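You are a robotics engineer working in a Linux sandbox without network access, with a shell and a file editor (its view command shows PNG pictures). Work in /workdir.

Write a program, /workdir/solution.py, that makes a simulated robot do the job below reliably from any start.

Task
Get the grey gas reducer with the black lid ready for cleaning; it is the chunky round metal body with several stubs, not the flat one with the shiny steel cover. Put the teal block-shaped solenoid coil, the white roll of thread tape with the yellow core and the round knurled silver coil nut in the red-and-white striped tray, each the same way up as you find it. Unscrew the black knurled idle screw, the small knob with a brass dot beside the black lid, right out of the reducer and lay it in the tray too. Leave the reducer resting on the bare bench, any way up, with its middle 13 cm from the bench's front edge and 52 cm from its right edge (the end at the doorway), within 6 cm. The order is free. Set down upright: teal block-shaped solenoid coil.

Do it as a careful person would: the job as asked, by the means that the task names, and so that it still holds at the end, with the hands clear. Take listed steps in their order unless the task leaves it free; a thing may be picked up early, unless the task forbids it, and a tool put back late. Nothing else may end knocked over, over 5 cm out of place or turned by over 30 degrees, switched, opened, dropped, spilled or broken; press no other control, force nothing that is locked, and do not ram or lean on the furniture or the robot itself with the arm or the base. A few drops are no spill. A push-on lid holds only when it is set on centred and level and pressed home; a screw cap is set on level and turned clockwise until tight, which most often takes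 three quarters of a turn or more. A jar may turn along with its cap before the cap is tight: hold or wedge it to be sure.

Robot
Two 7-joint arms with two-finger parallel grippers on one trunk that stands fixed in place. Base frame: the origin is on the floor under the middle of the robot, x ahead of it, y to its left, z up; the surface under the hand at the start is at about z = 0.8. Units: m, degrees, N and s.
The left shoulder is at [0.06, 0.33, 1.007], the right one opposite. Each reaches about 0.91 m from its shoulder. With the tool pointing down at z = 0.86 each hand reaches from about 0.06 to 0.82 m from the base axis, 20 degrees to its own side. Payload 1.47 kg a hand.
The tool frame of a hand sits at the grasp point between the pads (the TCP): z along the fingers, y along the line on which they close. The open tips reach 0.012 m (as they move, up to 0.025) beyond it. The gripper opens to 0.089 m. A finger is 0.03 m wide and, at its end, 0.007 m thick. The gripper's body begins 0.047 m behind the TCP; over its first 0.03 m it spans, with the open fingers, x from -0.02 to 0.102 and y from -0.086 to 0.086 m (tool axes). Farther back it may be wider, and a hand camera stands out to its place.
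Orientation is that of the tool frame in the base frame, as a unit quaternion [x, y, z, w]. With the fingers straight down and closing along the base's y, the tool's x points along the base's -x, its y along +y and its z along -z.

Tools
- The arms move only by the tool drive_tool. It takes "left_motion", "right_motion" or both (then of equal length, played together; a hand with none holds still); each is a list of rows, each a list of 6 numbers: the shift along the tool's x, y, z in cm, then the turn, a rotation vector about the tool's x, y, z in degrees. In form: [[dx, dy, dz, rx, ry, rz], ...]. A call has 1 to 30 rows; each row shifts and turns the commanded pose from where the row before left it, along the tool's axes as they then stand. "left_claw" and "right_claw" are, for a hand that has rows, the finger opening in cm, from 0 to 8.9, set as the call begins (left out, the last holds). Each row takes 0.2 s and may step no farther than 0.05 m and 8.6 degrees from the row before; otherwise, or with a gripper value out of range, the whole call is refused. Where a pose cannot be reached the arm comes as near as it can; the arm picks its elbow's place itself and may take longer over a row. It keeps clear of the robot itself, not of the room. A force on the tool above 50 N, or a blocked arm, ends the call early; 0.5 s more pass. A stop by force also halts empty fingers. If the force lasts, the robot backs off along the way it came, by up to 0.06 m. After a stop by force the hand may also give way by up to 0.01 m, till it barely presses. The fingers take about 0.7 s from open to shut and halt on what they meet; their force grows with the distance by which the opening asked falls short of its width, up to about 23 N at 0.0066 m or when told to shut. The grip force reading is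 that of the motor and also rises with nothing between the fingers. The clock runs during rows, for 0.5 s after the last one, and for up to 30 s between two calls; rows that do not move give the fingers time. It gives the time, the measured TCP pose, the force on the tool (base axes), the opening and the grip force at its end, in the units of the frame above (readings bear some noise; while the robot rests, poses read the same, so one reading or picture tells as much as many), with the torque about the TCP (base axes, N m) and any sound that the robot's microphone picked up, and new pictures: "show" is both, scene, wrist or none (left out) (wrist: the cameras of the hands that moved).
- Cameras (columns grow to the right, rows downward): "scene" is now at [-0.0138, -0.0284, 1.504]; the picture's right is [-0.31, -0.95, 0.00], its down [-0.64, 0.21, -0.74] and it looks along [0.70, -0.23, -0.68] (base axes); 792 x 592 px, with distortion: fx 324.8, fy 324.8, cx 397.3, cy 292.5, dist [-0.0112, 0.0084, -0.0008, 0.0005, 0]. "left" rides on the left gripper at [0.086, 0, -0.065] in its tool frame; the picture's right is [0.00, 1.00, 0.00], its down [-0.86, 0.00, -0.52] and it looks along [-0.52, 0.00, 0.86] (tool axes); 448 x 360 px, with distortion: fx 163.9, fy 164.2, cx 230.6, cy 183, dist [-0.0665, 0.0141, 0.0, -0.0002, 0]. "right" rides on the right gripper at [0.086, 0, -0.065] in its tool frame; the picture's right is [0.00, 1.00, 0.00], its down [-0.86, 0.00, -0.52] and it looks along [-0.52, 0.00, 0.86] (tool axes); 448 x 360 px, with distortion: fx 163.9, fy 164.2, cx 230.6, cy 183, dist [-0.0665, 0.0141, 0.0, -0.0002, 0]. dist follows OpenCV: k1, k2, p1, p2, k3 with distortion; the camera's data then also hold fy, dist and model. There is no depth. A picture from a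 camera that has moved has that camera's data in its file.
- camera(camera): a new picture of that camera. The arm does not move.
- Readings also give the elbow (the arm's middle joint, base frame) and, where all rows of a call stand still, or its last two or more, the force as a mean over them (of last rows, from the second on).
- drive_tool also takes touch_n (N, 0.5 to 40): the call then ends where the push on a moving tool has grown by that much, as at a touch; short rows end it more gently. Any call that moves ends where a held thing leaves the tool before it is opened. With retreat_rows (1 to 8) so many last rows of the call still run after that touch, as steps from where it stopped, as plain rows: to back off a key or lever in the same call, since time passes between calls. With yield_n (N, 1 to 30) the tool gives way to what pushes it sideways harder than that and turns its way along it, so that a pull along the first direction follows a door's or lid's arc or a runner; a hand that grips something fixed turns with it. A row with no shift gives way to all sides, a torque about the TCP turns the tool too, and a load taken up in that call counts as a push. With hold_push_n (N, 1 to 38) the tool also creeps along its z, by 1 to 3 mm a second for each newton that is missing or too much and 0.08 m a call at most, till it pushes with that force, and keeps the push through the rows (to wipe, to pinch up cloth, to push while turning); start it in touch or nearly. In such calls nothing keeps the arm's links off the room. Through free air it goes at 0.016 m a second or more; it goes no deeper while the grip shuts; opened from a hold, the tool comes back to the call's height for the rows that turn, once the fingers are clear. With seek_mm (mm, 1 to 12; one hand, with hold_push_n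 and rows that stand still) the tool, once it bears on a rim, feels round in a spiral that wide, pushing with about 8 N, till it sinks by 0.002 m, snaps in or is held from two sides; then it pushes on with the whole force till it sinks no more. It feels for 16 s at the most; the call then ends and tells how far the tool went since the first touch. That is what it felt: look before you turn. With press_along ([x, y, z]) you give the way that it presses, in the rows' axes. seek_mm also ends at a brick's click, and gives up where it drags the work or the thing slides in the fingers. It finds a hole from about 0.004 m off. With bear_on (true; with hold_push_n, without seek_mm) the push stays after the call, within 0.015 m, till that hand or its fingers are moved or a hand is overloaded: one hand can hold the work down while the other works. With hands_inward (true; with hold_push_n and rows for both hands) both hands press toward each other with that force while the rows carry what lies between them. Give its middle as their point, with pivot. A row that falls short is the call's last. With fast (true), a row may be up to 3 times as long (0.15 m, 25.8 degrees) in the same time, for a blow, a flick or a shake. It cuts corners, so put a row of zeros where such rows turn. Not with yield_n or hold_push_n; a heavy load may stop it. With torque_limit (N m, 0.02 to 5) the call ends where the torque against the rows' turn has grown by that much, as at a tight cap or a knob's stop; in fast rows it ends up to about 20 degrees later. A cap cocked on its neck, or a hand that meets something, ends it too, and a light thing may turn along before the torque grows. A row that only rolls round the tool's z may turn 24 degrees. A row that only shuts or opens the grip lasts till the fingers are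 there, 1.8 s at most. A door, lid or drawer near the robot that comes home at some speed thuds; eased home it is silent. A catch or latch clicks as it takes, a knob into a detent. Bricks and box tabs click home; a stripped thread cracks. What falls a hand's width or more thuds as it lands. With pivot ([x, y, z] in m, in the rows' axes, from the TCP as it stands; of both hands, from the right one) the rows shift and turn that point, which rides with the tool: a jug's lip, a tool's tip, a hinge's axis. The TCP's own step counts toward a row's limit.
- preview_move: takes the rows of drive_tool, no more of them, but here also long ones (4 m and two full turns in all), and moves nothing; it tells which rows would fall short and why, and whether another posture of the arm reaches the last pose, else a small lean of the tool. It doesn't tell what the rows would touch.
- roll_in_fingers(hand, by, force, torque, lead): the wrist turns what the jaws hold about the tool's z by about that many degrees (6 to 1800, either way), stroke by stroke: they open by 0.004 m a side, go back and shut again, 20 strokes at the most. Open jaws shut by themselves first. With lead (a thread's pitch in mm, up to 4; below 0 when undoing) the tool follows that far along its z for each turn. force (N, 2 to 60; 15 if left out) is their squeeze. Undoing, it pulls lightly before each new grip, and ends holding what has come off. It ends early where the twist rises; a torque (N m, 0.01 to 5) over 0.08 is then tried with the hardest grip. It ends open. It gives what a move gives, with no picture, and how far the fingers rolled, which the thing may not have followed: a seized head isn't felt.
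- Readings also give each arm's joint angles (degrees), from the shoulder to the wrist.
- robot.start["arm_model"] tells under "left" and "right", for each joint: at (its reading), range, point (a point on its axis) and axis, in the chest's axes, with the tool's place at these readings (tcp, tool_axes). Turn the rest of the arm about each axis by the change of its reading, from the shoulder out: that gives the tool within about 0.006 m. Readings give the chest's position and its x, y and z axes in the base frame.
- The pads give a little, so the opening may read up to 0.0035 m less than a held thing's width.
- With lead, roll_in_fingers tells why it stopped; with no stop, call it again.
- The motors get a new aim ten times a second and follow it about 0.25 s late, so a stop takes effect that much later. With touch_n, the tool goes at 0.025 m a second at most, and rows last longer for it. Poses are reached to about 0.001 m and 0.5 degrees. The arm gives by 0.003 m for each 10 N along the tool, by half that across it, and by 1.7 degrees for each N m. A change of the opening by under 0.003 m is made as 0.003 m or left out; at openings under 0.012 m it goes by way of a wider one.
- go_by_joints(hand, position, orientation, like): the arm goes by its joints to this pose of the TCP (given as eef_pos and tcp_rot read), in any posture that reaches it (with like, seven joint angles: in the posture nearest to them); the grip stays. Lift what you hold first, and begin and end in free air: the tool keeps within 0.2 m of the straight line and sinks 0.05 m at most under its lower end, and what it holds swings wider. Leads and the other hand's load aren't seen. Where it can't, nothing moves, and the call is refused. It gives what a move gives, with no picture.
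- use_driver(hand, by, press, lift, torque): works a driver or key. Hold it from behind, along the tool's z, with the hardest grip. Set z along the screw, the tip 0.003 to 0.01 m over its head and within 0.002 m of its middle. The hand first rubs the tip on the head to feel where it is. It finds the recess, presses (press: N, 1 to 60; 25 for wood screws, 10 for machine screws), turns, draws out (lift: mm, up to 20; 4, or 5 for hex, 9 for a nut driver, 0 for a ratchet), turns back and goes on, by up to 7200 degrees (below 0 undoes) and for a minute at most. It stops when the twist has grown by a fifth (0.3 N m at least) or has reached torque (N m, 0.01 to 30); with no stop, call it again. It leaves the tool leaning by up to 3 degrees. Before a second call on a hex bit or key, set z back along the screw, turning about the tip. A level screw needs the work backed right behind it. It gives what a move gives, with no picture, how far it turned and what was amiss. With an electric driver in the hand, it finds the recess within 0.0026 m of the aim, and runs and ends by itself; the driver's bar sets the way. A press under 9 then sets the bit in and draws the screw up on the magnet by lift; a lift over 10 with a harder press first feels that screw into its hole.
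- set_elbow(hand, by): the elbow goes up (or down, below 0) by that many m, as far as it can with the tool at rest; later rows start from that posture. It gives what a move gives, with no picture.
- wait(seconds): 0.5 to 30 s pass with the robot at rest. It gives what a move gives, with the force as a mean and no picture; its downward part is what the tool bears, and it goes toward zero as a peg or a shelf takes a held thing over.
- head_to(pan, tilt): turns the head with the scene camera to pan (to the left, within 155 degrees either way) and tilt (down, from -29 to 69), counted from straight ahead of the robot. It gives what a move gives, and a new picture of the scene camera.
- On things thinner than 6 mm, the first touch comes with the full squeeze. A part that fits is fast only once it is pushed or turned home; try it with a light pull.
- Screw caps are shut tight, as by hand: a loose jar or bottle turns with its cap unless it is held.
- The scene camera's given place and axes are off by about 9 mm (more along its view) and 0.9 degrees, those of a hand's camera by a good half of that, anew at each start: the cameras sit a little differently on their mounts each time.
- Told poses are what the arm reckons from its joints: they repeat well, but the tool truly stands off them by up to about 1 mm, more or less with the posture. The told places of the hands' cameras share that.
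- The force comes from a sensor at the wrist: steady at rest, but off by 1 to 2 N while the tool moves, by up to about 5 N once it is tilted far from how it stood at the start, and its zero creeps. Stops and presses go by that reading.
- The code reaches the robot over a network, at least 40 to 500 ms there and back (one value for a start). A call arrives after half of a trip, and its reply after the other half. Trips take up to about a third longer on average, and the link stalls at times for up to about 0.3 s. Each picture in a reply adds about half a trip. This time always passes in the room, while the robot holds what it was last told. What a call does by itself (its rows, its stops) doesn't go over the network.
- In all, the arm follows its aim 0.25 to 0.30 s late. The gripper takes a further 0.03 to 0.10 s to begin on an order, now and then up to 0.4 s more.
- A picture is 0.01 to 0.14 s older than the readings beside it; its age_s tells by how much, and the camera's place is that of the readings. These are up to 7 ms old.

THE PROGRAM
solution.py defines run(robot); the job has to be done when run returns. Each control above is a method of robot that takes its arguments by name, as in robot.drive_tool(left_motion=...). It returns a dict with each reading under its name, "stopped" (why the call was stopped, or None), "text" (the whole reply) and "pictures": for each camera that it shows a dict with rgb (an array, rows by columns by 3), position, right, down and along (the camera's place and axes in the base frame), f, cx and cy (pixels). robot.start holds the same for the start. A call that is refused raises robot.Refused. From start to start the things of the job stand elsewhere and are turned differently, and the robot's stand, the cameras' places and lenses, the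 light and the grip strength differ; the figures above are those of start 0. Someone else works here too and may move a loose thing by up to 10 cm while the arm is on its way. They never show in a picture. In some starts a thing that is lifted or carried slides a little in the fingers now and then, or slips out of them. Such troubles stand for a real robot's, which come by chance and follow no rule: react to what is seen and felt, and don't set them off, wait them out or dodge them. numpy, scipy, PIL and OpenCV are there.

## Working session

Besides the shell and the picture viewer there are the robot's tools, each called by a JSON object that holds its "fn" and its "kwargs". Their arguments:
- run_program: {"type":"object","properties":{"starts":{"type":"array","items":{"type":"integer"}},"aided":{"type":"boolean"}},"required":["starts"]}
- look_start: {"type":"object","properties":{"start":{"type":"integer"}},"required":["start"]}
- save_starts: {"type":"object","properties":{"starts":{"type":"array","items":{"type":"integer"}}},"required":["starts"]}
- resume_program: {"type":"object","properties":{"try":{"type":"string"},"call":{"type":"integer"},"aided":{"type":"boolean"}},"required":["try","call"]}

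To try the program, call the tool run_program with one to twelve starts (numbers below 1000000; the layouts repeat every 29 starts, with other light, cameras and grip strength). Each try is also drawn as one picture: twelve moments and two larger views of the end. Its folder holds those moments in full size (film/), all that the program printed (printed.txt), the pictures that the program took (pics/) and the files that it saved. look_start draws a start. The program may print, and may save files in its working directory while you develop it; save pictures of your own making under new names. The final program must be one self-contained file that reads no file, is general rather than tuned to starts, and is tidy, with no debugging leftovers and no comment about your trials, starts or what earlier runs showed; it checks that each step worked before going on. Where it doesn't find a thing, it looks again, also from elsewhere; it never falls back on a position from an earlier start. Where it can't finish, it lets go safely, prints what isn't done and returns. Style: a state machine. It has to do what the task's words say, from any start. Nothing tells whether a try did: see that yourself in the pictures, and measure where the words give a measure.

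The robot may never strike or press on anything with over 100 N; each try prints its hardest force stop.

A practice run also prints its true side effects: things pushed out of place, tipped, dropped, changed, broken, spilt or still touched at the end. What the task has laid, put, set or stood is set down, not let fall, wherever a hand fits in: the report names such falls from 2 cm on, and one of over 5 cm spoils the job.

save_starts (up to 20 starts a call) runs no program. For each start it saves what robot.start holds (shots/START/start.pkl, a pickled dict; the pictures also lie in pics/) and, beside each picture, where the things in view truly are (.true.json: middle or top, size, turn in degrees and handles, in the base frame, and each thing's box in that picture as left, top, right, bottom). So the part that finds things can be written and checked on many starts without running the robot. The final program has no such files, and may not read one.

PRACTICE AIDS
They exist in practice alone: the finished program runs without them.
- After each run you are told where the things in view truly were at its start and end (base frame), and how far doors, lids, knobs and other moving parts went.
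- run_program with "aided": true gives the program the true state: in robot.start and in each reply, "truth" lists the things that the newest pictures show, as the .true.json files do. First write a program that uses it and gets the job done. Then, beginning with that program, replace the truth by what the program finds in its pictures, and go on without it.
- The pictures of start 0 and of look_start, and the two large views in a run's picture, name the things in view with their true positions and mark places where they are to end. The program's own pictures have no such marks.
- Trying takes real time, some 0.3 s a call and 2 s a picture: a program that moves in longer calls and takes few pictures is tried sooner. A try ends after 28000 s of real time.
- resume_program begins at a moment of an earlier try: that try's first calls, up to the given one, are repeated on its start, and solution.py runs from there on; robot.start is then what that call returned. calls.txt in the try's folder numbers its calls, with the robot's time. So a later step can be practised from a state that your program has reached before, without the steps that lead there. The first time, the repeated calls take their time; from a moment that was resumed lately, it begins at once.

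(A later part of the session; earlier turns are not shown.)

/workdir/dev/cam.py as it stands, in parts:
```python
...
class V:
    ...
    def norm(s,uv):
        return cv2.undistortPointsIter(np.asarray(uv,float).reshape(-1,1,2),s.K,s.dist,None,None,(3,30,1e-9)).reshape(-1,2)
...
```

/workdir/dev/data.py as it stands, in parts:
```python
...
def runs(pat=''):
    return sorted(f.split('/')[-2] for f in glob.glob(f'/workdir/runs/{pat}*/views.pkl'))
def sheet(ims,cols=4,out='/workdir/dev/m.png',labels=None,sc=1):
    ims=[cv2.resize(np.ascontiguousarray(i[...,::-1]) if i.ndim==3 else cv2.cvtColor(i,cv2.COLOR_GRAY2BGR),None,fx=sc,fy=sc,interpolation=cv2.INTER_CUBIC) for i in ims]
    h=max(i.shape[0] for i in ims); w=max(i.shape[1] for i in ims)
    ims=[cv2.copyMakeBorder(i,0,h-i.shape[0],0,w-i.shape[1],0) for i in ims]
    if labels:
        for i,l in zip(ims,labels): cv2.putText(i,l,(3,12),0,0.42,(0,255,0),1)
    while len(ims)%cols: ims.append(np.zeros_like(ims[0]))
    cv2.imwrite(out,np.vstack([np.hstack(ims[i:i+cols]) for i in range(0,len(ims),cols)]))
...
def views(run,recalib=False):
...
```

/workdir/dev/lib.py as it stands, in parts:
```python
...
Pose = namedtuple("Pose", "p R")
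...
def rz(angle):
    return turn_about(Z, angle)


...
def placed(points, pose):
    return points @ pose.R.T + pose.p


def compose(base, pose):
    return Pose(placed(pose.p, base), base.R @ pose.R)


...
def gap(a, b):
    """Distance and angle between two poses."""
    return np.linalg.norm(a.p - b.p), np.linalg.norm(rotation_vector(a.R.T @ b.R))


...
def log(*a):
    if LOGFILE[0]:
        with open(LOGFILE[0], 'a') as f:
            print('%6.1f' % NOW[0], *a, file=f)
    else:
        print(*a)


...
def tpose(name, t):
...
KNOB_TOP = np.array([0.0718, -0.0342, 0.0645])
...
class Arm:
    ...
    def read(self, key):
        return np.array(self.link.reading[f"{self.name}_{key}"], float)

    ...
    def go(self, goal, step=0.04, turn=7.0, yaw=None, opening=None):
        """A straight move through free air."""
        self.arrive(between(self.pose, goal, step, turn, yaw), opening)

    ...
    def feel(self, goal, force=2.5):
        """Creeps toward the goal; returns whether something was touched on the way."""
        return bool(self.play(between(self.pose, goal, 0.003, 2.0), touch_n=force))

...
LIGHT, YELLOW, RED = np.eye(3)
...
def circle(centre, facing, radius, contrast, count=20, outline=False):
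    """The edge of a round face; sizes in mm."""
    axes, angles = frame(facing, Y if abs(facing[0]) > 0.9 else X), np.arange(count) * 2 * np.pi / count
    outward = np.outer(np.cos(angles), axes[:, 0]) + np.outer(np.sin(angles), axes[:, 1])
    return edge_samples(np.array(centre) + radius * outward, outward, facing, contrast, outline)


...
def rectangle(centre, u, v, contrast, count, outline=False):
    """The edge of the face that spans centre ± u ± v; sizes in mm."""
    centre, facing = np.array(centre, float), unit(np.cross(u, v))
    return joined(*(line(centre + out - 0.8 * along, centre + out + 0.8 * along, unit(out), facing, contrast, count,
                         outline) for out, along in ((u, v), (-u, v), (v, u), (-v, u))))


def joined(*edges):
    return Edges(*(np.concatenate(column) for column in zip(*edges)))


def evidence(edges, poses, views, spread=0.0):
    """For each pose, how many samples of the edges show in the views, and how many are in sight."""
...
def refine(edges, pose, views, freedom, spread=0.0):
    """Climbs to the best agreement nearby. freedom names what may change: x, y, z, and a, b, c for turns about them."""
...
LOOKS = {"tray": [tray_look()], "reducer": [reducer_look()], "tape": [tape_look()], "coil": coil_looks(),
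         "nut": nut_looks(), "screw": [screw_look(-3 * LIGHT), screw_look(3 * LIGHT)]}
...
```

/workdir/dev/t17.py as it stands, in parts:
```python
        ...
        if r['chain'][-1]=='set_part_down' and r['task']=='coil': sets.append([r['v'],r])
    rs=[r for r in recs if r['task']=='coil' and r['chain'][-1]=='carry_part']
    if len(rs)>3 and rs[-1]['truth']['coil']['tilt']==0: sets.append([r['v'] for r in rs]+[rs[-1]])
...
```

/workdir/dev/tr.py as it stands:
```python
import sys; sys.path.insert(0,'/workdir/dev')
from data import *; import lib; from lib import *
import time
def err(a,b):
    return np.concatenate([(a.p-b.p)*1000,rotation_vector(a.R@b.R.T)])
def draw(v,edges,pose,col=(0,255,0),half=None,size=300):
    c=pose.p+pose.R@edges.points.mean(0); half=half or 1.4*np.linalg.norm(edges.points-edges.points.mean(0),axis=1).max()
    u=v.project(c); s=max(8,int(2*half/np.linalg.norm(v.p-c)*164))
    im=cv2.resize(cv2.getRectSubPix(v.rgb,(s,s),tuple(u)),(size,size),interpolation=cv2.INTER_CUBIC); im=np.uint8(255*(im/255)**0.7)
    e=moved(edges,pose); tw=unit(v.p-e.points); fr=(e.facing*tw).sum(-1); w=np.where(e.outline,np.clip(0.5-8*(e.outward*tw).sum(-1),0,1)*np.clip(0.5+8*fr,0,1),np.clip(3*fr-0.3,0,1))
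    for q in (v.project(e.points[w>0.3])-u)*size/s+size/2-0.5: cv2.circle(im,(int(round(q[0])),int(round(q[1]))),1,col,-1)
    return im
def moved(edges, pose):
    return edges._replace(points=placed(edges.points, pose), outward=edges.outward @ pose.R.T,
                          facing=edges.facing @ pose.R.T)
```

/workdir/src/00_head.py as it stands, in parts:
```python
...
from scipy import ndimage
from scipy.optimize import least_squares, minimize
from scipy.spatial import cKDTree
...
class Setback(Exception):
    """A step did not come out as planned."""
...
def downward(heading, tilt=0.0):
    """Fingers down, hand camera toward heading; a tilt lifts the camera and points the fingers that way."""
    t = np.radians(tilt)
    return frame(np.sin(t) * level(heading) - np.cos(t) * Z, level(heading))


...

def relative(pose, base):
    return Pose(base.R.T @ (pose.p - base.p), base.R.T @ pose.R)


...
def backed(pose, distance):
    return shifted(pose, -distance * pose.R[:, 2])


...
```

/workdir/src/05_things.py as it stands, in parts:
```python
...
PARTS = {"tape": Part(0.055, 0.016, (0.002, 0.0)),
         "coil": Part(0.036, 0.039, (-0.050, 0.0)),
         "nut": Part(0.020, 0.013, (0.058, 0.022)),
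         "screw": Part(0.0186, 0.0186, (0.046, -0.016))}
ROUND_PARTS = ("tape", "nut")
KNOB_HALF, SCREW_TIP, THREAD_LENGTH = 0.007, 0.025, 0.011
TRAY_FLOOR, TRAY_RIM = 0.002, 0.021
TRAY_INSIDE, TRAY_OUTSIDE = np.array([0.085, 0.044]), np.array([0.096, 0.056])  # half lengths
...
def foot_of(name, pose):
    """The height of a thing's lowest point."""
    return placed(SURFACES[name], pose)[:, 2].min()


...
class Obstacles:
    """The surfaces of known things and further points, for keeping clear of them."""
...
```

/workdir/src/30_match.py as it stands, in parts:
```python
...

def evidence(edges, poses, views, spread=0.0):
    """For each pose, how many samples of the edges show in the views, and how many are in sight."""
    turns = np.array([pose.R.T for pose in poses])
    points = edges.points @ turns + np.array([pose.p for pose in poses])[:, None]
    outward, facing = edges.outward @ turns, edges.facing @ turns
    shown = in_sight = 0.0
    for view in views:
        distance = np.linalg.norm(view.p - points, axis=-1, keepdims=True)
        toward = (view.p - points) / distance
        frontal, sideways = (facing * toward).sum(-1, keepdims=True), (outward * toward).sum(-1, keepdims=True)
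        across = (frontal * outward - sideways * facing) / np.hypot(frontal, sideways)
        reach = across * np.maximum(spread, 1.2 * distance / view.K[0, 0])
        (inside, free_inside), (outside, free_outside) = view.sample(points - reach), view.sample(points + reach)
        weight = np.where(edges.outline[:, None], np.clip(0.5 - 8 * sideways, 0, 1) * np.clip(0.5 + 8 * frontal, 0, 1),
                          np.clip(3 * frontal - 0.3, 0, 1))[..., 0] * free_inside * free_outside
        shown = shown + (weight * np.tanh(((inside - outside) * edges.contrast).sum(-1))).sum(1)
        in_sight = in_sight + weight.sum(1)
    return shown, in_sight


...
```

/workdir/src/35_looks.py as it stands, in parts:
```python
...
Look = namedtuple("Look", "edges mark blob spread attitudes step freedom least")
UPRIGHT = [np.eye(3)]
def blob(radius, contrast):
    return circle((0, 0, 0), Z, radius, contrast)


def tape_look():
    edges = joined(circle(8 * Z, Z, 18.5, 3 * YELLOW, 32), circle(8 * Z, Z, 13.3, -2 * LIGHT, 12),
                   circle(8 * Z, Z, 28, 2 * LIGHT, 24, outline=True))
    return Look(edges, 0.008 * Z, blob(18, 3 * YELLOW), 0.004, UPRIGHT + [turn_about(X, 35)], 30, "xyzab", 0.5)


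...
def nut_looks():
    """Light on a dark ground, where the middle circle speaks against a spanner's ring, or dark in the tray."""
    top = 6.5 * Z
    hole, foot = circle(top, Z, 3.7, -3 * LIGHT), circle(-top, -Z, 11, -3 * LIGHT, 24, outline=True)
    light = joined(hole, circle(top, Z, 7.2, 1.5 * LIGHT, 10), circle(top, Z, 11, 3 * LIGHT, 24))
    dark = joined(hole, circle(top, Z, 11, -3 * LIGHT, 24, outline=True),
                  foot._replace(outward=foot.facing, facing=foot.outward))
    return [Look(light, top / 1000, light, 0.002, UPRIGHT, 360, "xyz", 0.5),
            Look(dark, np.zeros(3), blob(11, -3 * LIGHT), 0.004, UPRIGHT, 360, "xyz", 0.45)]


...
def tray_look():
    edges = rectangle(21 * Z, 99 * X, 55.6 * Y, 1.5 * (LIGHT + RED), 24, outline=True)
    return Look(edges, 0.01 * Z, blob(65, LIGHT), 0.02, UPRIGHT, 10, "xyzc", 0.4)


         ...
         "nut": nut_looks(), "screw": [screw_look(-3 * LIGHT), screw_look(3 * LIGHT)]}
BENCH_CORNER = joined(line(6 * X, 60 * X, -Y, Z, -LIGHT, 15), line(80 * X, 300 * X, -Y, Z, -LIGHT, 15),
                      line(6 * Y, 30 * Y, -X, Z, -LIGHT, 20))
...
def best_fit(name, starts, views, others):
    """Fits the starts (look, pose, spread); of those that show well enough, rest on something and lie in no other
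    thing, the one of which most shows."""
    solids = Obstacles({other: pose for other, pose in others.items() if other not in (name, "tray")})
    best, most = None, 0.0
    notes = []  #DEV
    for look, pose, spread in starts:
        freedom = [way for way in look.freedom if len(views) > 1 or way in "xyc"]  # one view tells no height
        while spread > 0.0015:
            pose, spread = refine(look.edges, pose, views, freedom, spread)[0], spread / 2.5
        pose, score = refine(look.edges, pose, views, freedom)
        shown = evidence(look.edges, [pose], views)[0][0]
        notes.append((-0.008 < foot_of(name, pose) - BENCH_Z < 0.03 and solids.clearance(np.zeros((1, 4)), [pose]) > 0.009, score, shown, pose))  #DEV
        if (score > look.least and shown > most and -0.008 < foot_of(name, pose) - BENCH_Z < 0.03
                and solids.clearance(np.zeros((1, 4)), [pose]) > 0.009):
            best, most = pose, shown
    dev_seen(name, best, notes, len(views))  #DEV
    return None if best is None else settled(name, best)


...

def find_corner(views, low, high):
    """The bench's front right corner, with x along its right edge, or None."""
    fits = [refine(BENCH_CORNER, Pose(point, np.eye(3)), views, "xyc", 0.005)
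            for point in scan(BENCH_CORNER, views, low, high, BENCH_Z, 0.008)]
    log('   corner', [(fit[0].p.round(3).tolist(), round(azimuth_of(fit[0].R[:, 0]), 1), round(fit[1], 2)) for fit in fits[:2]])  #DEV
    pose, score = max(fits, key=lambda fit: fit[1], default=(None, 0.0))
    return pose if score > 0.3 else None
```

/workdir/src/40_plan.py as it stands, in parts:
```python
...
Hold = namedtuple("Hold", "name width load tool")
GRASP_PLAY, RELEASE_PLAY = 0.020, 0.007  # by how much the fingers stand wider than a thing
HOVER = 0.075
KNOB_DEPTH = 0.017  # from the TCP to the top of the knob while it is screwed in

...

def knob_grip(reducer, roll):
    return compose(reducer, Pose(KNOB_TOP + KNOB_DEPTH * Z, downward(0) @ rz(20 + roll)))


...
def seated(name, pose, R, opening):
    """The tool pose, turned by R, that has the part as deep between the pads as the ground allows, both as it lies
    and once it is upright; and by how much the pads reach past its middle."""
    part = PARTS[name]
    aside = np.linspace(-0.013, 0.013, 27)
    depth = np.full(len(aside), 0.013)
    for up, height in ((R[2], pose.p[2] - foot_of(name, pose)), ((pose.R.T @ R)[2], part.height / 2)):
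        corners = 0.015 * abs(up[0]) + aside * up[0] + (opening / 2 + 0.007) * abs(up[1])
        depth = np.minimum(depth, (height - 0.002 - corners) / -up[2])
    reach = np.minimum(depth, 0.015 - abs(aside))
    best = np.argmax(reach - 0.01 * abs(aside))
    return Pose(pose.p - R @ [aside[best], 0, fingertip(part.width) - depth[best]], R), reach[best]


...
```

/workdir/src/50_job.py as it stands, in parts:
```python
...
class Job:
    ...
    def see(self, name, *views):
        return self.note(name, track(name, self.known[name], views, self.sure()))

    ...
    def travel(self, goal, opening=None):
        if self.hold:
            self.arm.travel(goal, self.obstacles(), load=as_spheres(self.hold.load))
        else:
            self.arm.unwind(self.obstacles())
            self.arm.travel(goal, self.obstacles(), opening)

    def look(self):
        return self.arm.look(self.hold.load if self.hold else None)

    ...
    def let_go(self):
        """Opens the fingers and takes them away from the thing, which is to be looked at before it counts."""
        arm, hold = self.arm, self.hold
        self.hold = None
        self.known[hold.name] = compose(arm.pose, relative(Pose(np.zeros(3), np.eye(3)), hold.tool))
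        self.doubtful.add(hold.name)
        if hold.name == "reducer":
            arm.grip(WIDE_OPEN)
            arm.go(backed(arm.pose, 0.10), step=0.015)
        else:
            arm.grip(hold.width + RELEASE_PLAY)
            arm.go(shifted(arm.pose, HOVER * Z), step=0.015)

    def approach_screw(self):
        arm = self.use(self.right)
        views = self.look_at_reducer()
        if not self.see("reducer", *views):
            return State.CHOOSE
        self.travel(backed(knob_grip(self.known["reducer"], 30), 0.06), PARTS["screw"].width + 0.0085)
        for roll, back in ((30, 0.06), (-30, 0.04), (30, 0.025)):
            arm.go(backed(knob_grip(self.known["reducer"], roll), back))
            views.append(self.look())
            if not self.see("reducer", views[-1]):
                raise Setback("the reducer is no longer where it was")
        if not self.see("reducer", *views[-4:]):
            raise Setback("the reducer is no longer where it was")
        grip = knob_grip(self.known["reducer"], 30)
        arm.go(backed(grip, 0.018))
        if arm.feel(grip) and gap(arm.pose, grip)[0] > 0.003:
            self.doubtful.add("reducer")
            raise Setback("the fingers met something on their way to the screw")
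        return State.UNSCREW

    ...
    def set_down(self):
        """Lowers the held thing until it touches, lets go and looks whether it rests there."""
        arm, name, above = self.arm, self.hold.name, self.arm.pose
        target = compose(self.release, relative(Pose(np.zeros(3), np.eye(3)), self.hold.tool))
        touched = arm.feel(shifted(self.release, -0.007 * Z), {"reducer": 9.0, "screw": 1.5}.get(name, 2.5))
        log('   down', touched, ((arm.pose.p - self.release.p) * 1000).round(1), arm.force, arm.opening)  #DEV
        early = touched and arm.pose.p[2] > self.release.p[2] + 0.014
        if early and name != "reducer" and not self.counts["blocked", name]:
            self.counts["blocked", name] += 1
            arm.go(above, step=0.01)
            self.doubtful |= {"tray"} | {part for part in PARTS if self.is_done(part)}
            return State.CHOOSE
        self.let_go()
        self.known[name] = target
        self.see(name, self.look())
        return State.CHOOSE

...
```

View /workdir/dev/m.png

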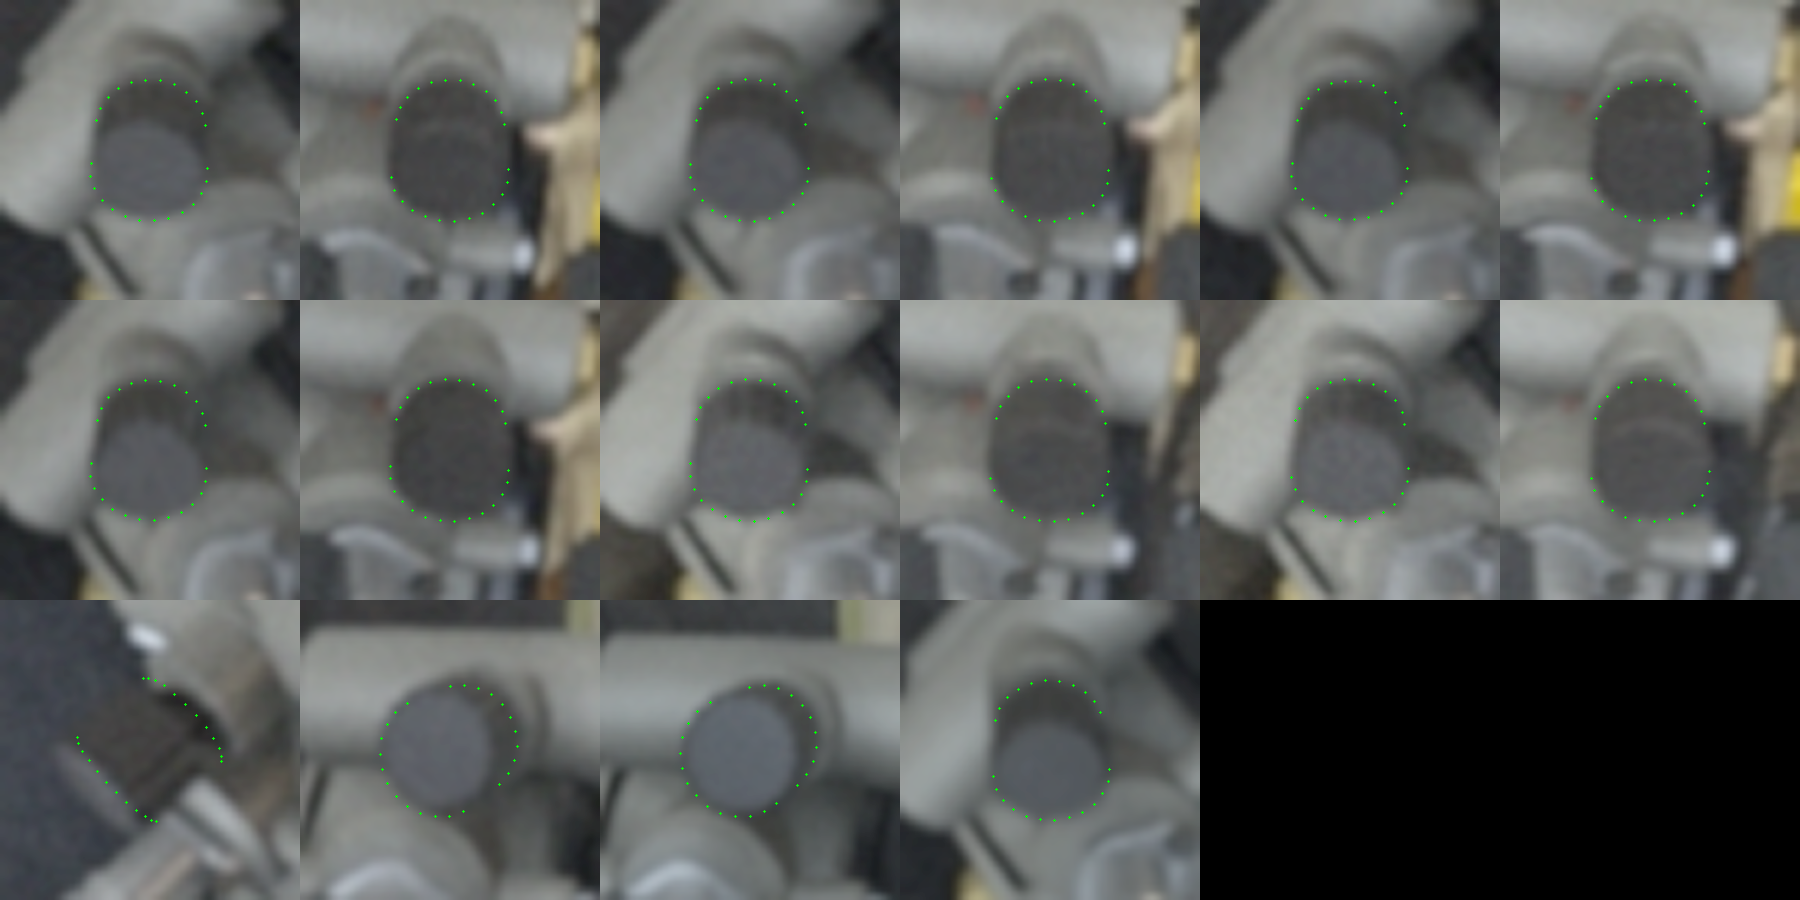

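```bash
cd /workdir/dev; cat > t21.py <<'E'
from tr import *
lib.log=lambda *a:None
def dark_cyl(radius,low,high,contrast,n=24):
    foot=circle(low*Z,-Z,radius,contrast,n,outline=True)
    return joined(circle(high*Z,Z,radius,contrast,n,outline=True),foot._replace(outward=foot.facing,facing=foot.outward))
E=LOOKS['reducer'][0].edges
for run in ['016_start0']+runs('014')[:8]:
    recs=views(run)
    groups=[];cur=[]
    for r in recs:
        if r['chain'][-1]=='approach_screw': cur.append(r)
        elif cur: groups.append(cur);cur=[]
    for g in groups[:3]:
        T=tpose('reducer',g[0]['truth']['reducer'])
        vs=[r['v'] for r in g]; sc=np.array(g[0]['truth']['screw']['centre'])
        out=[]
        for sel in (vs[:-2],vs):
            p,s=refine(E,T,sel,'xyzabc',0.002); p,s=refine(E,p,sel,'xyzabc')
            out+=[((placed(KNOB_TOP,p)-sc)@T.R*1000).round(1),round(s,2)]
        for rad,h in ((9.0,13),(8.7,12.5)):
            K=dark_cyl(rad,-h,0,-3*LIGHT); top=compose(p,Pose(KNOB_TOP,np.eye(3)))
            q,s=refine(K,top,vs[-2:],'xyz')
            out+=['| knob',((q.p-sc)@T.R*1000).round(1),round(s,2)]
        print(run,len(g),*out)
E
python3 t21.py
```

```text
016_start0 5 [-0.1 -1.7 11.9] 0.7 [-0.1 -1.2 11.5] 0.68 | knob [-0.7 -1.1 13.8] 0.58 | knob [-0.6 -0.6 13.2] 0.52
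016_start0 5 [-0.4 -1.2 11.8] 0.7 [-0.4 -1.1 11.3] 0.68 | knob [-0.8 -0.8 13.6] 0.61 | knob [-0.7 -0.7 13.4] 0.57
016_start0 5 [-0.9 -0.4  9.8] 0.69 [-0.9 -0.2  9.4] 0.67 | knob [-0.2 -0.5 14.1] 0.59 | knob [ 0.5 -0.3 14.8] 0.56
014_start0 5 [ 0.1 -1.3 11. ] 0.69 [ 0.1 -1.3 11.1] 0.65 | knob [-1.2 -0.9 12.3] 0.57 | knob [-0.9 -0.9 12.3] 0.51
014_start1 4 [ 1.   0.1 12.2] 0.64 [ 0.5  0.5 11.8] 0.61 | knob [-0.   0.  13.5] 0.69 | knob [ 0.5  0.  14. ] 0.64
014_start2 5 [ 0.9  0.5 11.7] 0.71 [ 0.9  1.  11.4] 0.66 | knob [ 0.8  0.3 13.5] 0.57 | knob [ 3.3  0.7 17. ] 0.56
014_start2 5 [ -58.  -147.5  -52.4] 0.73 [ -58. -147.  -53.] 0.7 | knob [ -57.4 -141.8  -54.1] 0.27 | knob [ -60.4 -142.1  -59.7] 0.29
014_start3 5 [ 0.8 -0.2 13.2] 0.73 [ 0.7  0.4 12.8] 0.69 | knob [ 0.7 -0.5 14.9] 0.64 | knob [ 0.8 -0.5 14.8] 0.57
014_start4 5 [ 0.   0.7 13.4] 0.7 [-0.2  1.2 12.9] 0.68 | knob [-1.3  0.5 14.9] 0.63 | knob [-0.7  0.5 15.4] 0.54
014_start5 5 [ 0.4 -1.1 12.4] 0.71 [ 0.1 -1.  12.2] 0.67 | knob [-1.  -0.7 14.7] 0.58 | knob [-1.1 -0.3 14.2] 0.54
014_start6 5 [ 1.1  0.6 14. ] 0.66 [ 1.1  0.8 13.7] 0.64 | knob [ 0.4  0.7 14.8] 0.65 | knob [ 0.9  0.6 15.4] 0.61
014_start7 5 [-1.7  0.2 13.2] 0.68 [-1.7  0.3 13.2] 0.65 | knob [-1.8  0.  14.8] 0.63 | knob [ 1.3  0.4 18.5] 0.57
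```

```bash
cd /workdir/dev; cat > t22.py <<'E'
from tr import *
recs=views('016_start0'); vs=[r['v'] for r in recs[:8]]
E=LOOKS['tray'][0].edges
p,s=refine(E,Pose(np.array([0.826,0.52,0.795]),rz(22.5+79)),vs,'xyzc',0.004); print(p,s)
T=tpose('tray',recs[0]['truth']['tray'])
for v in vs: print(evidence(E,[p],[v]),evidence(E,[T],[v]))
sheet([draw(v,E,p,size=220) for v in vs]+[draw(v,E,T,size=220) for v in vs],cols=8)
E
python3 t22.py
```

```text
Pose(p=array([0.826, 0.52 , 0.795]), R=array([[-0.19936793, -0.9799247 ,  0.        ],
       [ 0.9799247 , -0.19936793,  0.        ],
       [ 0.        ,  0.        ,  1.        ]])) 0.7790175776302923
(array([4.46093216]), array([4.9375])) (array([52.35959561]), array([71.10224153]))
(array([38.97856713]), array([48.])) (array([42.27208558]), array([96.]))
(array([0.]), array([0.])) (array([0.03901583]), array([25.11480713]))
(array([0.]), array([0.])) (array([15.96530546]), array([39.28125]))
(array([0.]), array([0.])) (array([42.75143391]), array([72.]))
(array([40.29332579]), array([48.])) (array([32.95918]), array([43.68961545]))
(array([19.55921891]), array([26.10351562])) (array([7.21107911]), array([30.33984375]))
(array([40.54655274]), array([48.])) (array([35.22406612]), array([51.75]))
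```

View /workdir/dev/m.png

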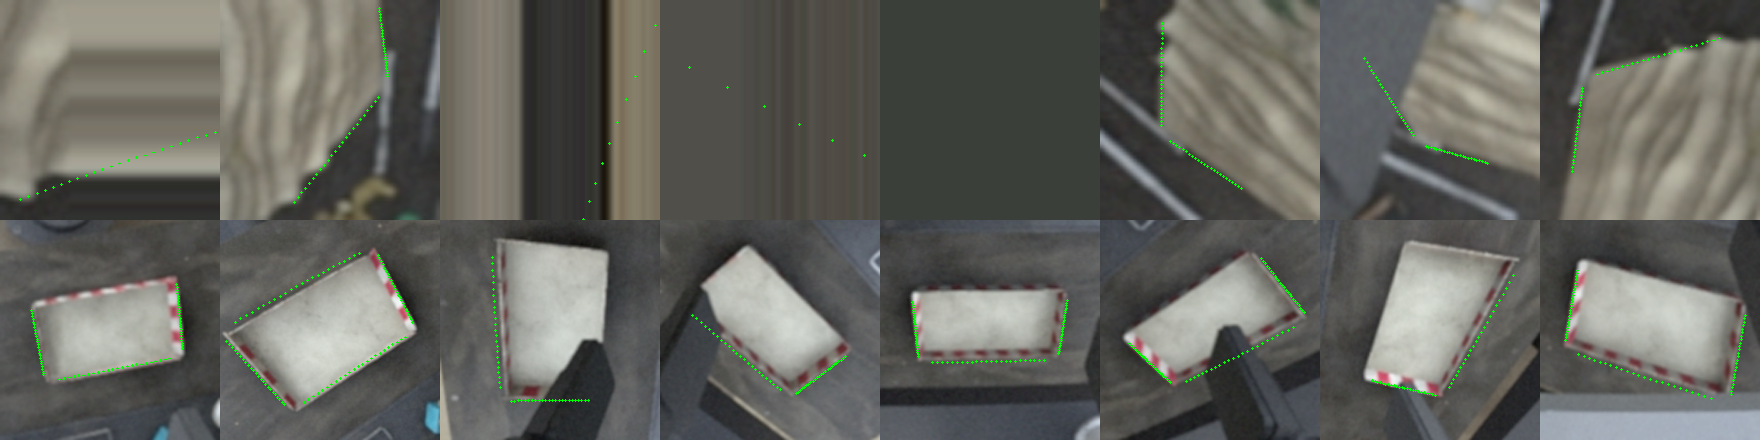

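```bash
cd /workdir/dev; cat > t22.py <<'E'
from tr import *
lib.log=lambda *a:None
def sil(top,foot): return joined(top,foot._replace(outward=foot.facing,facing=foot.outward))
c=1.5*(LIGHT+RED)
A=LOOKS['tray'][0].edges
Bs=[sil(A,rectangle(0*Z,-a*X,b*Y,c,24,outline=True)) for a,b in ((99,55.6),(96,53),(93,50))]
for run in ['016_start0']+runs('014')[:8]:
    recs=views(run); vs=[r['v'] for r in recs[:8]]
    T=tpose('tray',recs[0]['truth']['tray']); out=[]
    for E in [A]+Bs:
        p,s=refine(E,T,vs,'xyzc',0.004); p,s=refine(E,p,vs,'xyzc')
        q,s2=refine(E,Pose(T.p+[0.416,0.59,0],rz(101.5)),vs,'xyzc',0.004)
        one=[refine(E,p,[r['v']],'xyc') for r in recs if r['chain'][-1] in('carry','carry_part') and np.linalg.norm(np.subtract(r['truth']['tray']['centre'],recs[0]['truth']['tray']['centre']))<0.002]
        out+=['|',((p.p-T.p)*1000).round(1),round(s,2),'riv',round(s2,2),'one',round(min(o[1] for o in one),2),round(max(gap(o[0],p)[0] for o in one)*1000,1)]
    print(run,*out)
E
python3 t22.py
```

```text
016_start0 | [4.5 1.1 0.4] 0.74 riv 0.78 one 0.62 0.2 | [3.  1.3 0.5] 0.65 riv 0.42 one 0.62 0.3 | [ 3.   0.8 -0.6] 0.69 riv 0.41 one 0.54 2.5 | [4.5 1.1 0.1] 0.65 riv 0.4 one 0.52 7.1
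014_start0 | [4.4 1.3 0.5] 0.75 riv 0.79 one 0.49 1.2 | [2.9 1.1 0.4] 0.65 riv 0.41 one 0.44 2.0 | [ 3.   0.9 -0.4] 0.69 riv 0.41 one 0.55 2.4 | [4.4 1.1 0.3] 0.65 riv 0.4 one 0.41 2.0
014_start1 | [ 2.5 -0.1  0.1] 0.74 riv 0.81 one 0.47 11.4 | [1.5 0.1 0.8] 0.69 riv 0.42 one 0.32 11.4 | [ 1.9 -0.4 -0.1] 0.7 riv 0.42 one 0.42 11.6 | [ 2.5  0.  -0.5] 0.64 riv 0.41 one 0.48 2.9
014_start2 | [ 2.   0.4 -0.4] 0.78 riv 0.81 one 0.35 2.2 | [-0.2 -0.3 -1.4] 0.63 riv 0.42 one 0.35 3.4 | [ 0.5 -0.1 -1.7] 0.72 riv 0.42 one 0.44 3.4 | [ 2.3  0.4 -0.1] 0.72 riv 0.41 one 0.29 6.6
014_start3 | [ 2.5 -0.9 -0.5] 0.77 riv 0.81 one 0.48 1.9 | [ 1.4 -1.6 -0.1] 0.69 riv 0.42 one 0.39 2.4 | [ 1.6 -1.5 -0.7] 0.72 riv 0.42 one 0.45 2.4 | [ 2.6 -0.6 -0.1] 0.7 riv 0.4 one 0.36 2.3
014_start4 | [ 3.6 -1.3 -0.3] 0.76 riv 0.81 one 0.4 1.8 | [ 2.6 -1.9 -0.1] 0.63 riv 0.41 one 0.39 2.1 | [ 2.1 -1.9 -1.9] 0.71 riv 0.4 one 0.55 2.9 | [ 3.9 -1.1  0.1] 0.69 riv 0.39 one 0.34 1.8
014_start5 | [ 3.5 -0.3  0. ] 0.77 riv 0.76 one 0.68 1.3 | [ 2.1 -0.9 -0.4] 0.71 riv 0.4 one 0.62 3.1 | [ 2.4  0.1 -0.6] 0.72 riv 0.39 one 0.62 2.5 | [4.3 1.  1.5] 0.69 riv 0.38 one 0.45 3.0
014_start6 | [ 2.  -0.8  0.6] 0.73 riv 0.78 one 0.44 3.4 | [ 1.1 -1.4  1.3] 0.64 riv 0.38 one 0.39 4.0 | [ 1.9 -0.4  1.8] 0.7 riv 0.37 one 0.31 4.1 | [2.4 0.1 1.7] 0.69 riv 0.35 one 0.34 4.4
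014_start7 | [ 4.1 -1.   0.6] 0.77 riv 0.82 one 0.19 2.7 | [ 2.1 -1.9 -0.7] 0.62 riv 0.43 one 0.44 2.8 | [ 2.7 -1.5 -0.7] 0.71 riv 0.42 one 0.44 2.0 | [ 4.2 -1.   0.6] 0.71 riv 0.41 one 0.3 2.8
```

```bash
cd /workdir; python3 - <<'E'
import re
def sub(f,a,b,n=1):
    s=open(f).read(); assert s.count(a)>=1,(f,a); assert n==0 or s.count(a)==n,(f,a,s.count(a)); open(f,'w').write(s.replace(a,b))
sub('src/30_match.py','''def evidence(''','''def silhouette(top, foot):
    """The outline of an upright thing, from the edges of its top and of its underside."""
    return joined(top, foot._replace(outward=foot.facing, facing=foot.outward))


def evidence(''')
sub('src/35_looks.py','''def tape_look():''','''def dark_cylinder(radius, half):
    return silhouette(*(circle(half * end, end, radius, -3 * LIGHT, 24, outline=True) for end in (Z, -Z)))


def tape_look():''')
sub('src/35_looks.py','''    hole, foot = circle(top, Z, 3.7, -3 * LIGHT), circle(-top, -Z, 11, -3 * LIGHT, 24, outline=True)
''','''    hole = circle(top, Z, 3.7, -3 * LIGHT)
''')
sub('src/35_looks.py','''    dark = joined(hole, circle(top, Z, 11, -3 * LIGHT, 24, outline=True),
                  foot._replace(outward=foot.facing, facing=foot.outward))
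''','''    dark = joined(hole, dark_cylinder(11, 6.5))
''')
sub('src/35_looks.py','''    edges = rectangle(21 * Z, 99 * X, 55.6 * Y, 1.5 * (LIGHT + RED), 24, outline=True)
    return Look(edges, 0.01 * Z, blob(65, LIGHT), 0.02, UPRIGHT, 10, "xyzc", 0.4)''','''    edges = silhouette(rectangle(21 * Z, 99 * X, 55.6 * Y, 1.5 * (LIGHT + RED), 24, outline=True),
                       rectangle(0 * Z, -96 * X, 53 * Y, 1.5 * (LIGHT + RED), 24, outline=True))
    return Look(edges, 0.01 * Z, blob(65, LIGHT), 0.02, UPRIGHT, 10, "xyzc", 0.46)''')
sub('src/35_looks.py','''BENCH_CORNER =''','''KNOB = dark_cylinder(9.0, 6.5)
BENCH_CORNER =''')
sub('src/35_looks.py','''    solids = Obstacles({other: pose for other, pose in others.items() if other not in (name, "tray")})
''','''    solids = Obstacles({other: pose for other, pose in others.items() if name != other and "tray" not in (name, other)})
''')
sub('src/35_looks.py','''def find_corner(''','''def knob_shows(reducer, raised, view):
    """Whether the knob, screwed out by this much, is where the reducer's pose puts it."""
    expected = compose(reducer, Pose(KNOB_TOP + (raised - KNOB_HALF) * Z, np.eye(3)))
    pose, score = refine(KNOB, expected, [view], "xy")
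    log('   knob %.2f' % score, ((pose.p - expected.p) * 1000).round(1))  #DEV
    return score > 0.35 and gap(pose, expected)[0] < 0.004


def find_corner(''')
sub('src/00_head.py','''def relative(pose, base):
    return Pose(base.R.T @ (pose.p - base.p), base.R.T @ pose.R)
''','''def inverted(pose):
    return Pose(-pose.R.T @ pose.p, pose.R.T)


def relative(pose, base):
    return compose(inverted(base), pose)
''')
sub('src/00_head.py','import least_squares, minimize','import least_squares')
sub('src/50_job.py','relative(Pose(np.zeros(3), np.eye(3)), hold.tool)','inverted(hold.tool)',2)
sub('src/50_job.py','relative(Pose(np.zeros(3), np.eye(3)), self.hold.tool)','inverted(self.hold.tool)')
sub('src/40_plan.py','''    part = PARTS[name]
    aside = np.linspace(-0.013, 0.013, 27)
    depth = np.full(len(aside), 0.013)
    for up, height in ((R[2], pose.p[2] - foot_of(name, pose)), ((pose.R.T @ R)[2], part.height / 2)):
''','''    part = PARTS[name]
    raised = max(part.height - GRIP_BAND, 0) / 2
    middle = placed(raised * Z, pose)
    aside = np.linspace(-0.013, 0.013, 27)
    depth = np.full(len(aside), 0.013)
    for up, height in ((R[2], middle[2] - foot_of(name, pose)), ((pose.R.T @ R)[2], part.height / 2 - raised)):
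''')
sub('src/40_plan.py','return Pose(pose.p - R @ [aside','return Pose(middle - R @ [aside')
sub('src/40_plan.py','''HOVER = 0.075
''','''GRIP_BAND = 0.026  # a taller part is taken by so much of its top: if it slips, it falls clear and is not dragged
HOVER = 0.075
''')
sub('src/50_job.py','''        self.travel(backed(knob_grip(self.known["reducer"], 30), 0.06), PARTS["screw"].width + 0.0085)
        for roll, back in ((30, 0.06), (-30, 0.04), (30, 0.025)):
            arm.go(backed(knob_grip(self.known["reducer"], roll), back))
            views.append(self.look())
            if not self.see("reducer", views[-1]):
                raise Setback("the reducer is no longer where it was")
        if not self.see("reducer", *views[-4:]):
            raise Setback("the reducer is no longer where it was")
        grip = knob_grip(self.known["reducer"], 30)
        arm.go(backed(grip, 0.018))
        if arm.feel(grip) and gap(arm.pose, grip)[0] > 0.003:
''','''        grip = knob_grip(self.known["reducer"])
        self.travel(backed(grip, 0.06), PARTS["screw"].width + KNOB_PLAY)
        arm.go(backed(grip, 0.03))
        raised = min(self.strokes * STROKE_LEAD, THREAD_LENGTH)
        if not knob_shows(self.known["reducer"], raised, self.look()) and self.tries["screw"] % 2:
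            self.doubtful.add("reducer")
            raise Setback("the knob is not where it should be")
        if arm.feel(grip) and gap(arm.pose, grip)[0] > 0.003:
''')
sub('src/50_job.py','width + 0.0085','width + KNOB_PLAY')
sub('src/40_plan.py','''def knob_grip(reducer, roll):
    return compose(reducer, Pose(KNOB_TOP + KNOB_DEPTH * Z, downward(0) @ rz(20 + roll)))''','''def knob_grip(reducer):
    """The tool pose from which a stroke begins; the fingers pass the next stub at both ends of it."""
    return compose(reducer, Pose(KNOB_TOP + KNOB_DEPTH * Z, downward(0) @ rz(50)))''')
sub('src/40_plan.py','''GRASP_PLAY, RELEASE_PLAY = 0.020, 0.007  # by''','''GRASP_PLAY, RELEASE_PLAY, KNOB_PLAY = 0.020, 0.007, 0.0085  # by''')
sub('src/05_things.py','''KNOB_HALF, SCREW_TIP, THREAD_LENGTH = 0.007, 0.025, 0.011
''','''KNOB_HALF, SCREW_TIP, THREAD_LENGTH, STROKE_LEAD = 0.007, 0.025, 0.011, 0.001 / 6
''')
E
cat > dev/sub.py <<'E'
def sub(f,a,b,n=1):
    f='/workdir/src/'+[x for x in __import__('os').listdir('/workdir/src') if x.startswith(f)][0] if not '/' in f else f
    s=open(f).read(); assert s.count(a)>=1,(f,a); assert n==0 or s.count(a)==n,(f,a,s.count(a)); open(f,'w').write(s.replace(a,b))
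E
python3 dev/build.py; python3 dev/build.py lib
```

```text
/workdir/solution.py 1587 lines
/workdir/dev/lib.py 1587 lines
```

{"fn": "run_program", "kwargs": {"starts": [0,1,2,3], "aided": true}}

```text
start 0: the program ran to its end; ended at 1870 s after 892 calls; force stops 0; side effects: none; picture: runs/017_start0/film.png
truly, at the start (base frame, m): teal solenoid coil middle [0.595, -0.002, 0.825], turned -125.0 degrees; striped card tray top [0.41, -0.07, 0.802], turned -90.0 degrees; thread tape spool middle [0.575, 0.105, 0.813], turned -152.0 degrees; knurled coil nut middle [0.655, -0.06, 0.811], turned -90.0 degrees; black-lidded gas reducer middle [0.733, 0.082, 0.857], turned 168.0 degrees; bench front strip top [0.41, 0.28, 0.8], turned -90.0 degrees; striped card tray middle [0.41, -0.07, 0.81], turned -90.0 degrees; black knurled idle screw middle [0.657, 0.069, 0.912], turned 168.0 degrees; hex key middle [0.575, -0.131, 0.807], turned -88.0 degrees
truly, at the end (base frame, m): teal solenoid coil middle [0.413, -0.121, 0.824], turned 0.0 degrees; striped card tray top [0.41, -0.07, 0.802], turned -90.0 degrees; thread tape spool middle [0.413, -0.067, 0.812], turned -152.0 degrees; knurled coil nut middle [0.4, -0.011, 0.81], turned 180.0 degrees; black-lidded gas reducer middle [0.411, 0.173, 0.852], turned -177.0 degrees; bench front strip top [0.41, 0.28, 0.8], turned -90.0 degrees; cotton waste wad middle [0.622, 0.758, 0.82]; floral cloth middle [0.718, 0.428, 0.804], its own corners [[0.534, 0.634, 0.801], [0.549, 0.22, 0.801], [0.893, 0.22, 0.801], [0.877, 0.644, 0.801]], 84% lying open
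truly, parts that move: pliers jaw turns from 0 (shut) to 32 (open) degrees: 0 at the start, 0 to 0 on the way, 0 at the end

start 1: the program ran to its end; ended at 1327 s after 576 calls; force stops 0; side effects: none; picture: runs/017_start1/film.png
truly, at the start (base frame, m): teal solenoid coil middle [0.645, -0.002, 0.825], turned -125.0 degrees; striped card tray top [0.46, -0.07, 0.802], turned -90.0 degrees; thread tape spool middle [0.62, 0.134, 0.813], turned -114.0 degrees; knurled coil nut middle [0.705, -0.06, 0.811], turned -90.0 degrees; black-lidded gas reducer middle [0.783, 0.082, 0.857], turned 168.0 degrees; bench front strip top [0.46, 0.28, 0.8], turned -90.0 degrees; striped card tray middle [0.46, -0.07, 0.81], turned -90.0 degrees; hex key middle [0.625, -0.131, 0.807], turned -88.0 degrees; green screwdriver middle [0.662, -0.216, 0.817], turned -107.0 degrees
truly, at the end (base frame, m): teal solenoid coil middle [0.463, -0.129, 0.824], turned 0.0 degrees; striped card tray top [0.46, -0.07, 0.802], turned -90.0 degrees; thread tape spool middle [0.462, -0.068, 0.812], turned -144.0 degrees; knurled coil nut middle [0.448, -0.012, 0.81], turned 0.0 degrees; black-lidded gas reducer middle [0.459, 0.171, 0.852], turned -177.0 degrees; bench front strip top [0.46, 0.28, 0.8], turned -90.0 degrees; cotton waste wad middle [0.672, 0.758, 0.82]
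truly, parts that move: pliers jaw turns from 0 (shut) to 32 (open) degrees: 0 at the start, 0 to 0 on the way, 0 at the end

start 2: the program ran to its end; ended at 967 s after 386 calls; force stops 0; side effects: none; picture: runs/017_start2/film.png
truly, at the start (base frame, m): teal solenoid coil middle [0.595, -0.052, 0.825], turned -125.0 degrees; striped card tray top [0.41, -0.12, 0.802], turned -90.0 degrees; thread tape spool middle [0.572, 0.027, 0.813], turned 75.0 degrees; knurled coil nut middle [0.655, -0.11, 0.811], turned -90.0 degrees; black-lidded gas reducer middle [0.733, 0.032, 0.857], turned 168.0 degrees; bench front strip top [0.41, 0.23, 0.8], turned -90.0 degrees; striped card tray middle [0.41, -0.12, 0.81], turned -90.0 degrees; hex key middle [0.575, -0.181, 0.807], turned -88.0 degrees; black knurled idle screw middle [0.657, 0.019, 0.912], turned 168.0 degrees; green screwdriver middle [0.612, -0.266, 0.817], turned -107.0 degrees
truly, at the end (base frame, m): teal solenoid coil middle [0.411, -0.175, 0.824], turned 0.0 degrees; striped card tray top [0.41, -0.12, 0.802], turned -90.0 degrees; thread tape spool middle [0.411, -0.118, 0.812], turned 87.0 degrees; knurled coil nut middle [0.397, -0.06, 0.81], turned 12.0 degrees; black-lidded gas reducer middle [0.408, 0.121, 0.852], turned -177.0 degrees; bench front strip top [0.41, 0.23, 0.8], turned -90.0 degrees; cotton waste wad middle [0.622, 0.708, 0.82]
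truly, parts that move: pliers jaw turns from 0 (shut) to 32 (open) degrees: 0 at the start, 0 to 0 on the way, 0 at the end

start 3: the program ran to its end; ended at 550 s after 251 calls; force stops 0; side effects: none; picture: runs/017_start3/film.png
truly, at the start (base frame, m): teal solenoid coil middle [0.645, -0.052, 0.825], turned -125.0 degrees; striped card tray top [0.46, -0.12, 0.802], turned -90.0 degrees; thread tape spool middle [0.627, 0.063, 0.813], turned 78.0 degrees; knurled coil nut middle [0.705, -0.11, 0.811], turned -90.0 degrees; black-lidded gas reducer middle [0.783, 0.032, 0.857], turned 168.0 degrees; bench front strip top [0.46, 0.23, 0.8], turned -90.0 degrees; striped card tray middle [0.46, -0.12, 0.81], turned -90.0 degrees; hex key middle [0.625, -0.181, 0.807], turned -88.0 degrees; black knurled idle screw middle [0.707, 0.019, 0.912], turned 168.0 degrees
truly, at the end (base frame, m): teal solenoid coil middle [0.461, -0.179, 0.824], turned 0.0 degrees; striped card tray top [0.46, -0.12, 0.802], turned -90.0 degrees; thread tape spool middle [0.462, -0.119, 0.812], turned 78.0 degrees; knurled coil nut middle [0.449, -0.061, 0.81], turned -32.0 degrees; black-lidded gas reducer middle [0.78, 0.033, 0.857], turned 170.0 degrees; bench front strip top [0.46, 0.23, 0.8], turned -90.0 degrees; striped card tray middle [0.46, -0.12, 0.81], turned -90.0 degrees; black knurled idle screw middle [0.479, -0.064, 0.813], turned 90.0 degrees; hex key middle [0.625, -0.181, 0.807], turned -88.0 degrees; green screwdriver middle [0.662, -0.266, 0.817], turned -107.0 degrees; 19 mm spanner middle [0.755, -0.238, 0.809], turned -87.0 degrees; cotton waste wad middle [0.672, 0.708, 0.82]
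truly, parts that move: pliers jaw turns from 0 (shut) to 32 (open) degrees: 0 at the start, 0 to 0 on the way, 0 at the end
Not done: the reducer does not rest at its place on the bare bench.
```

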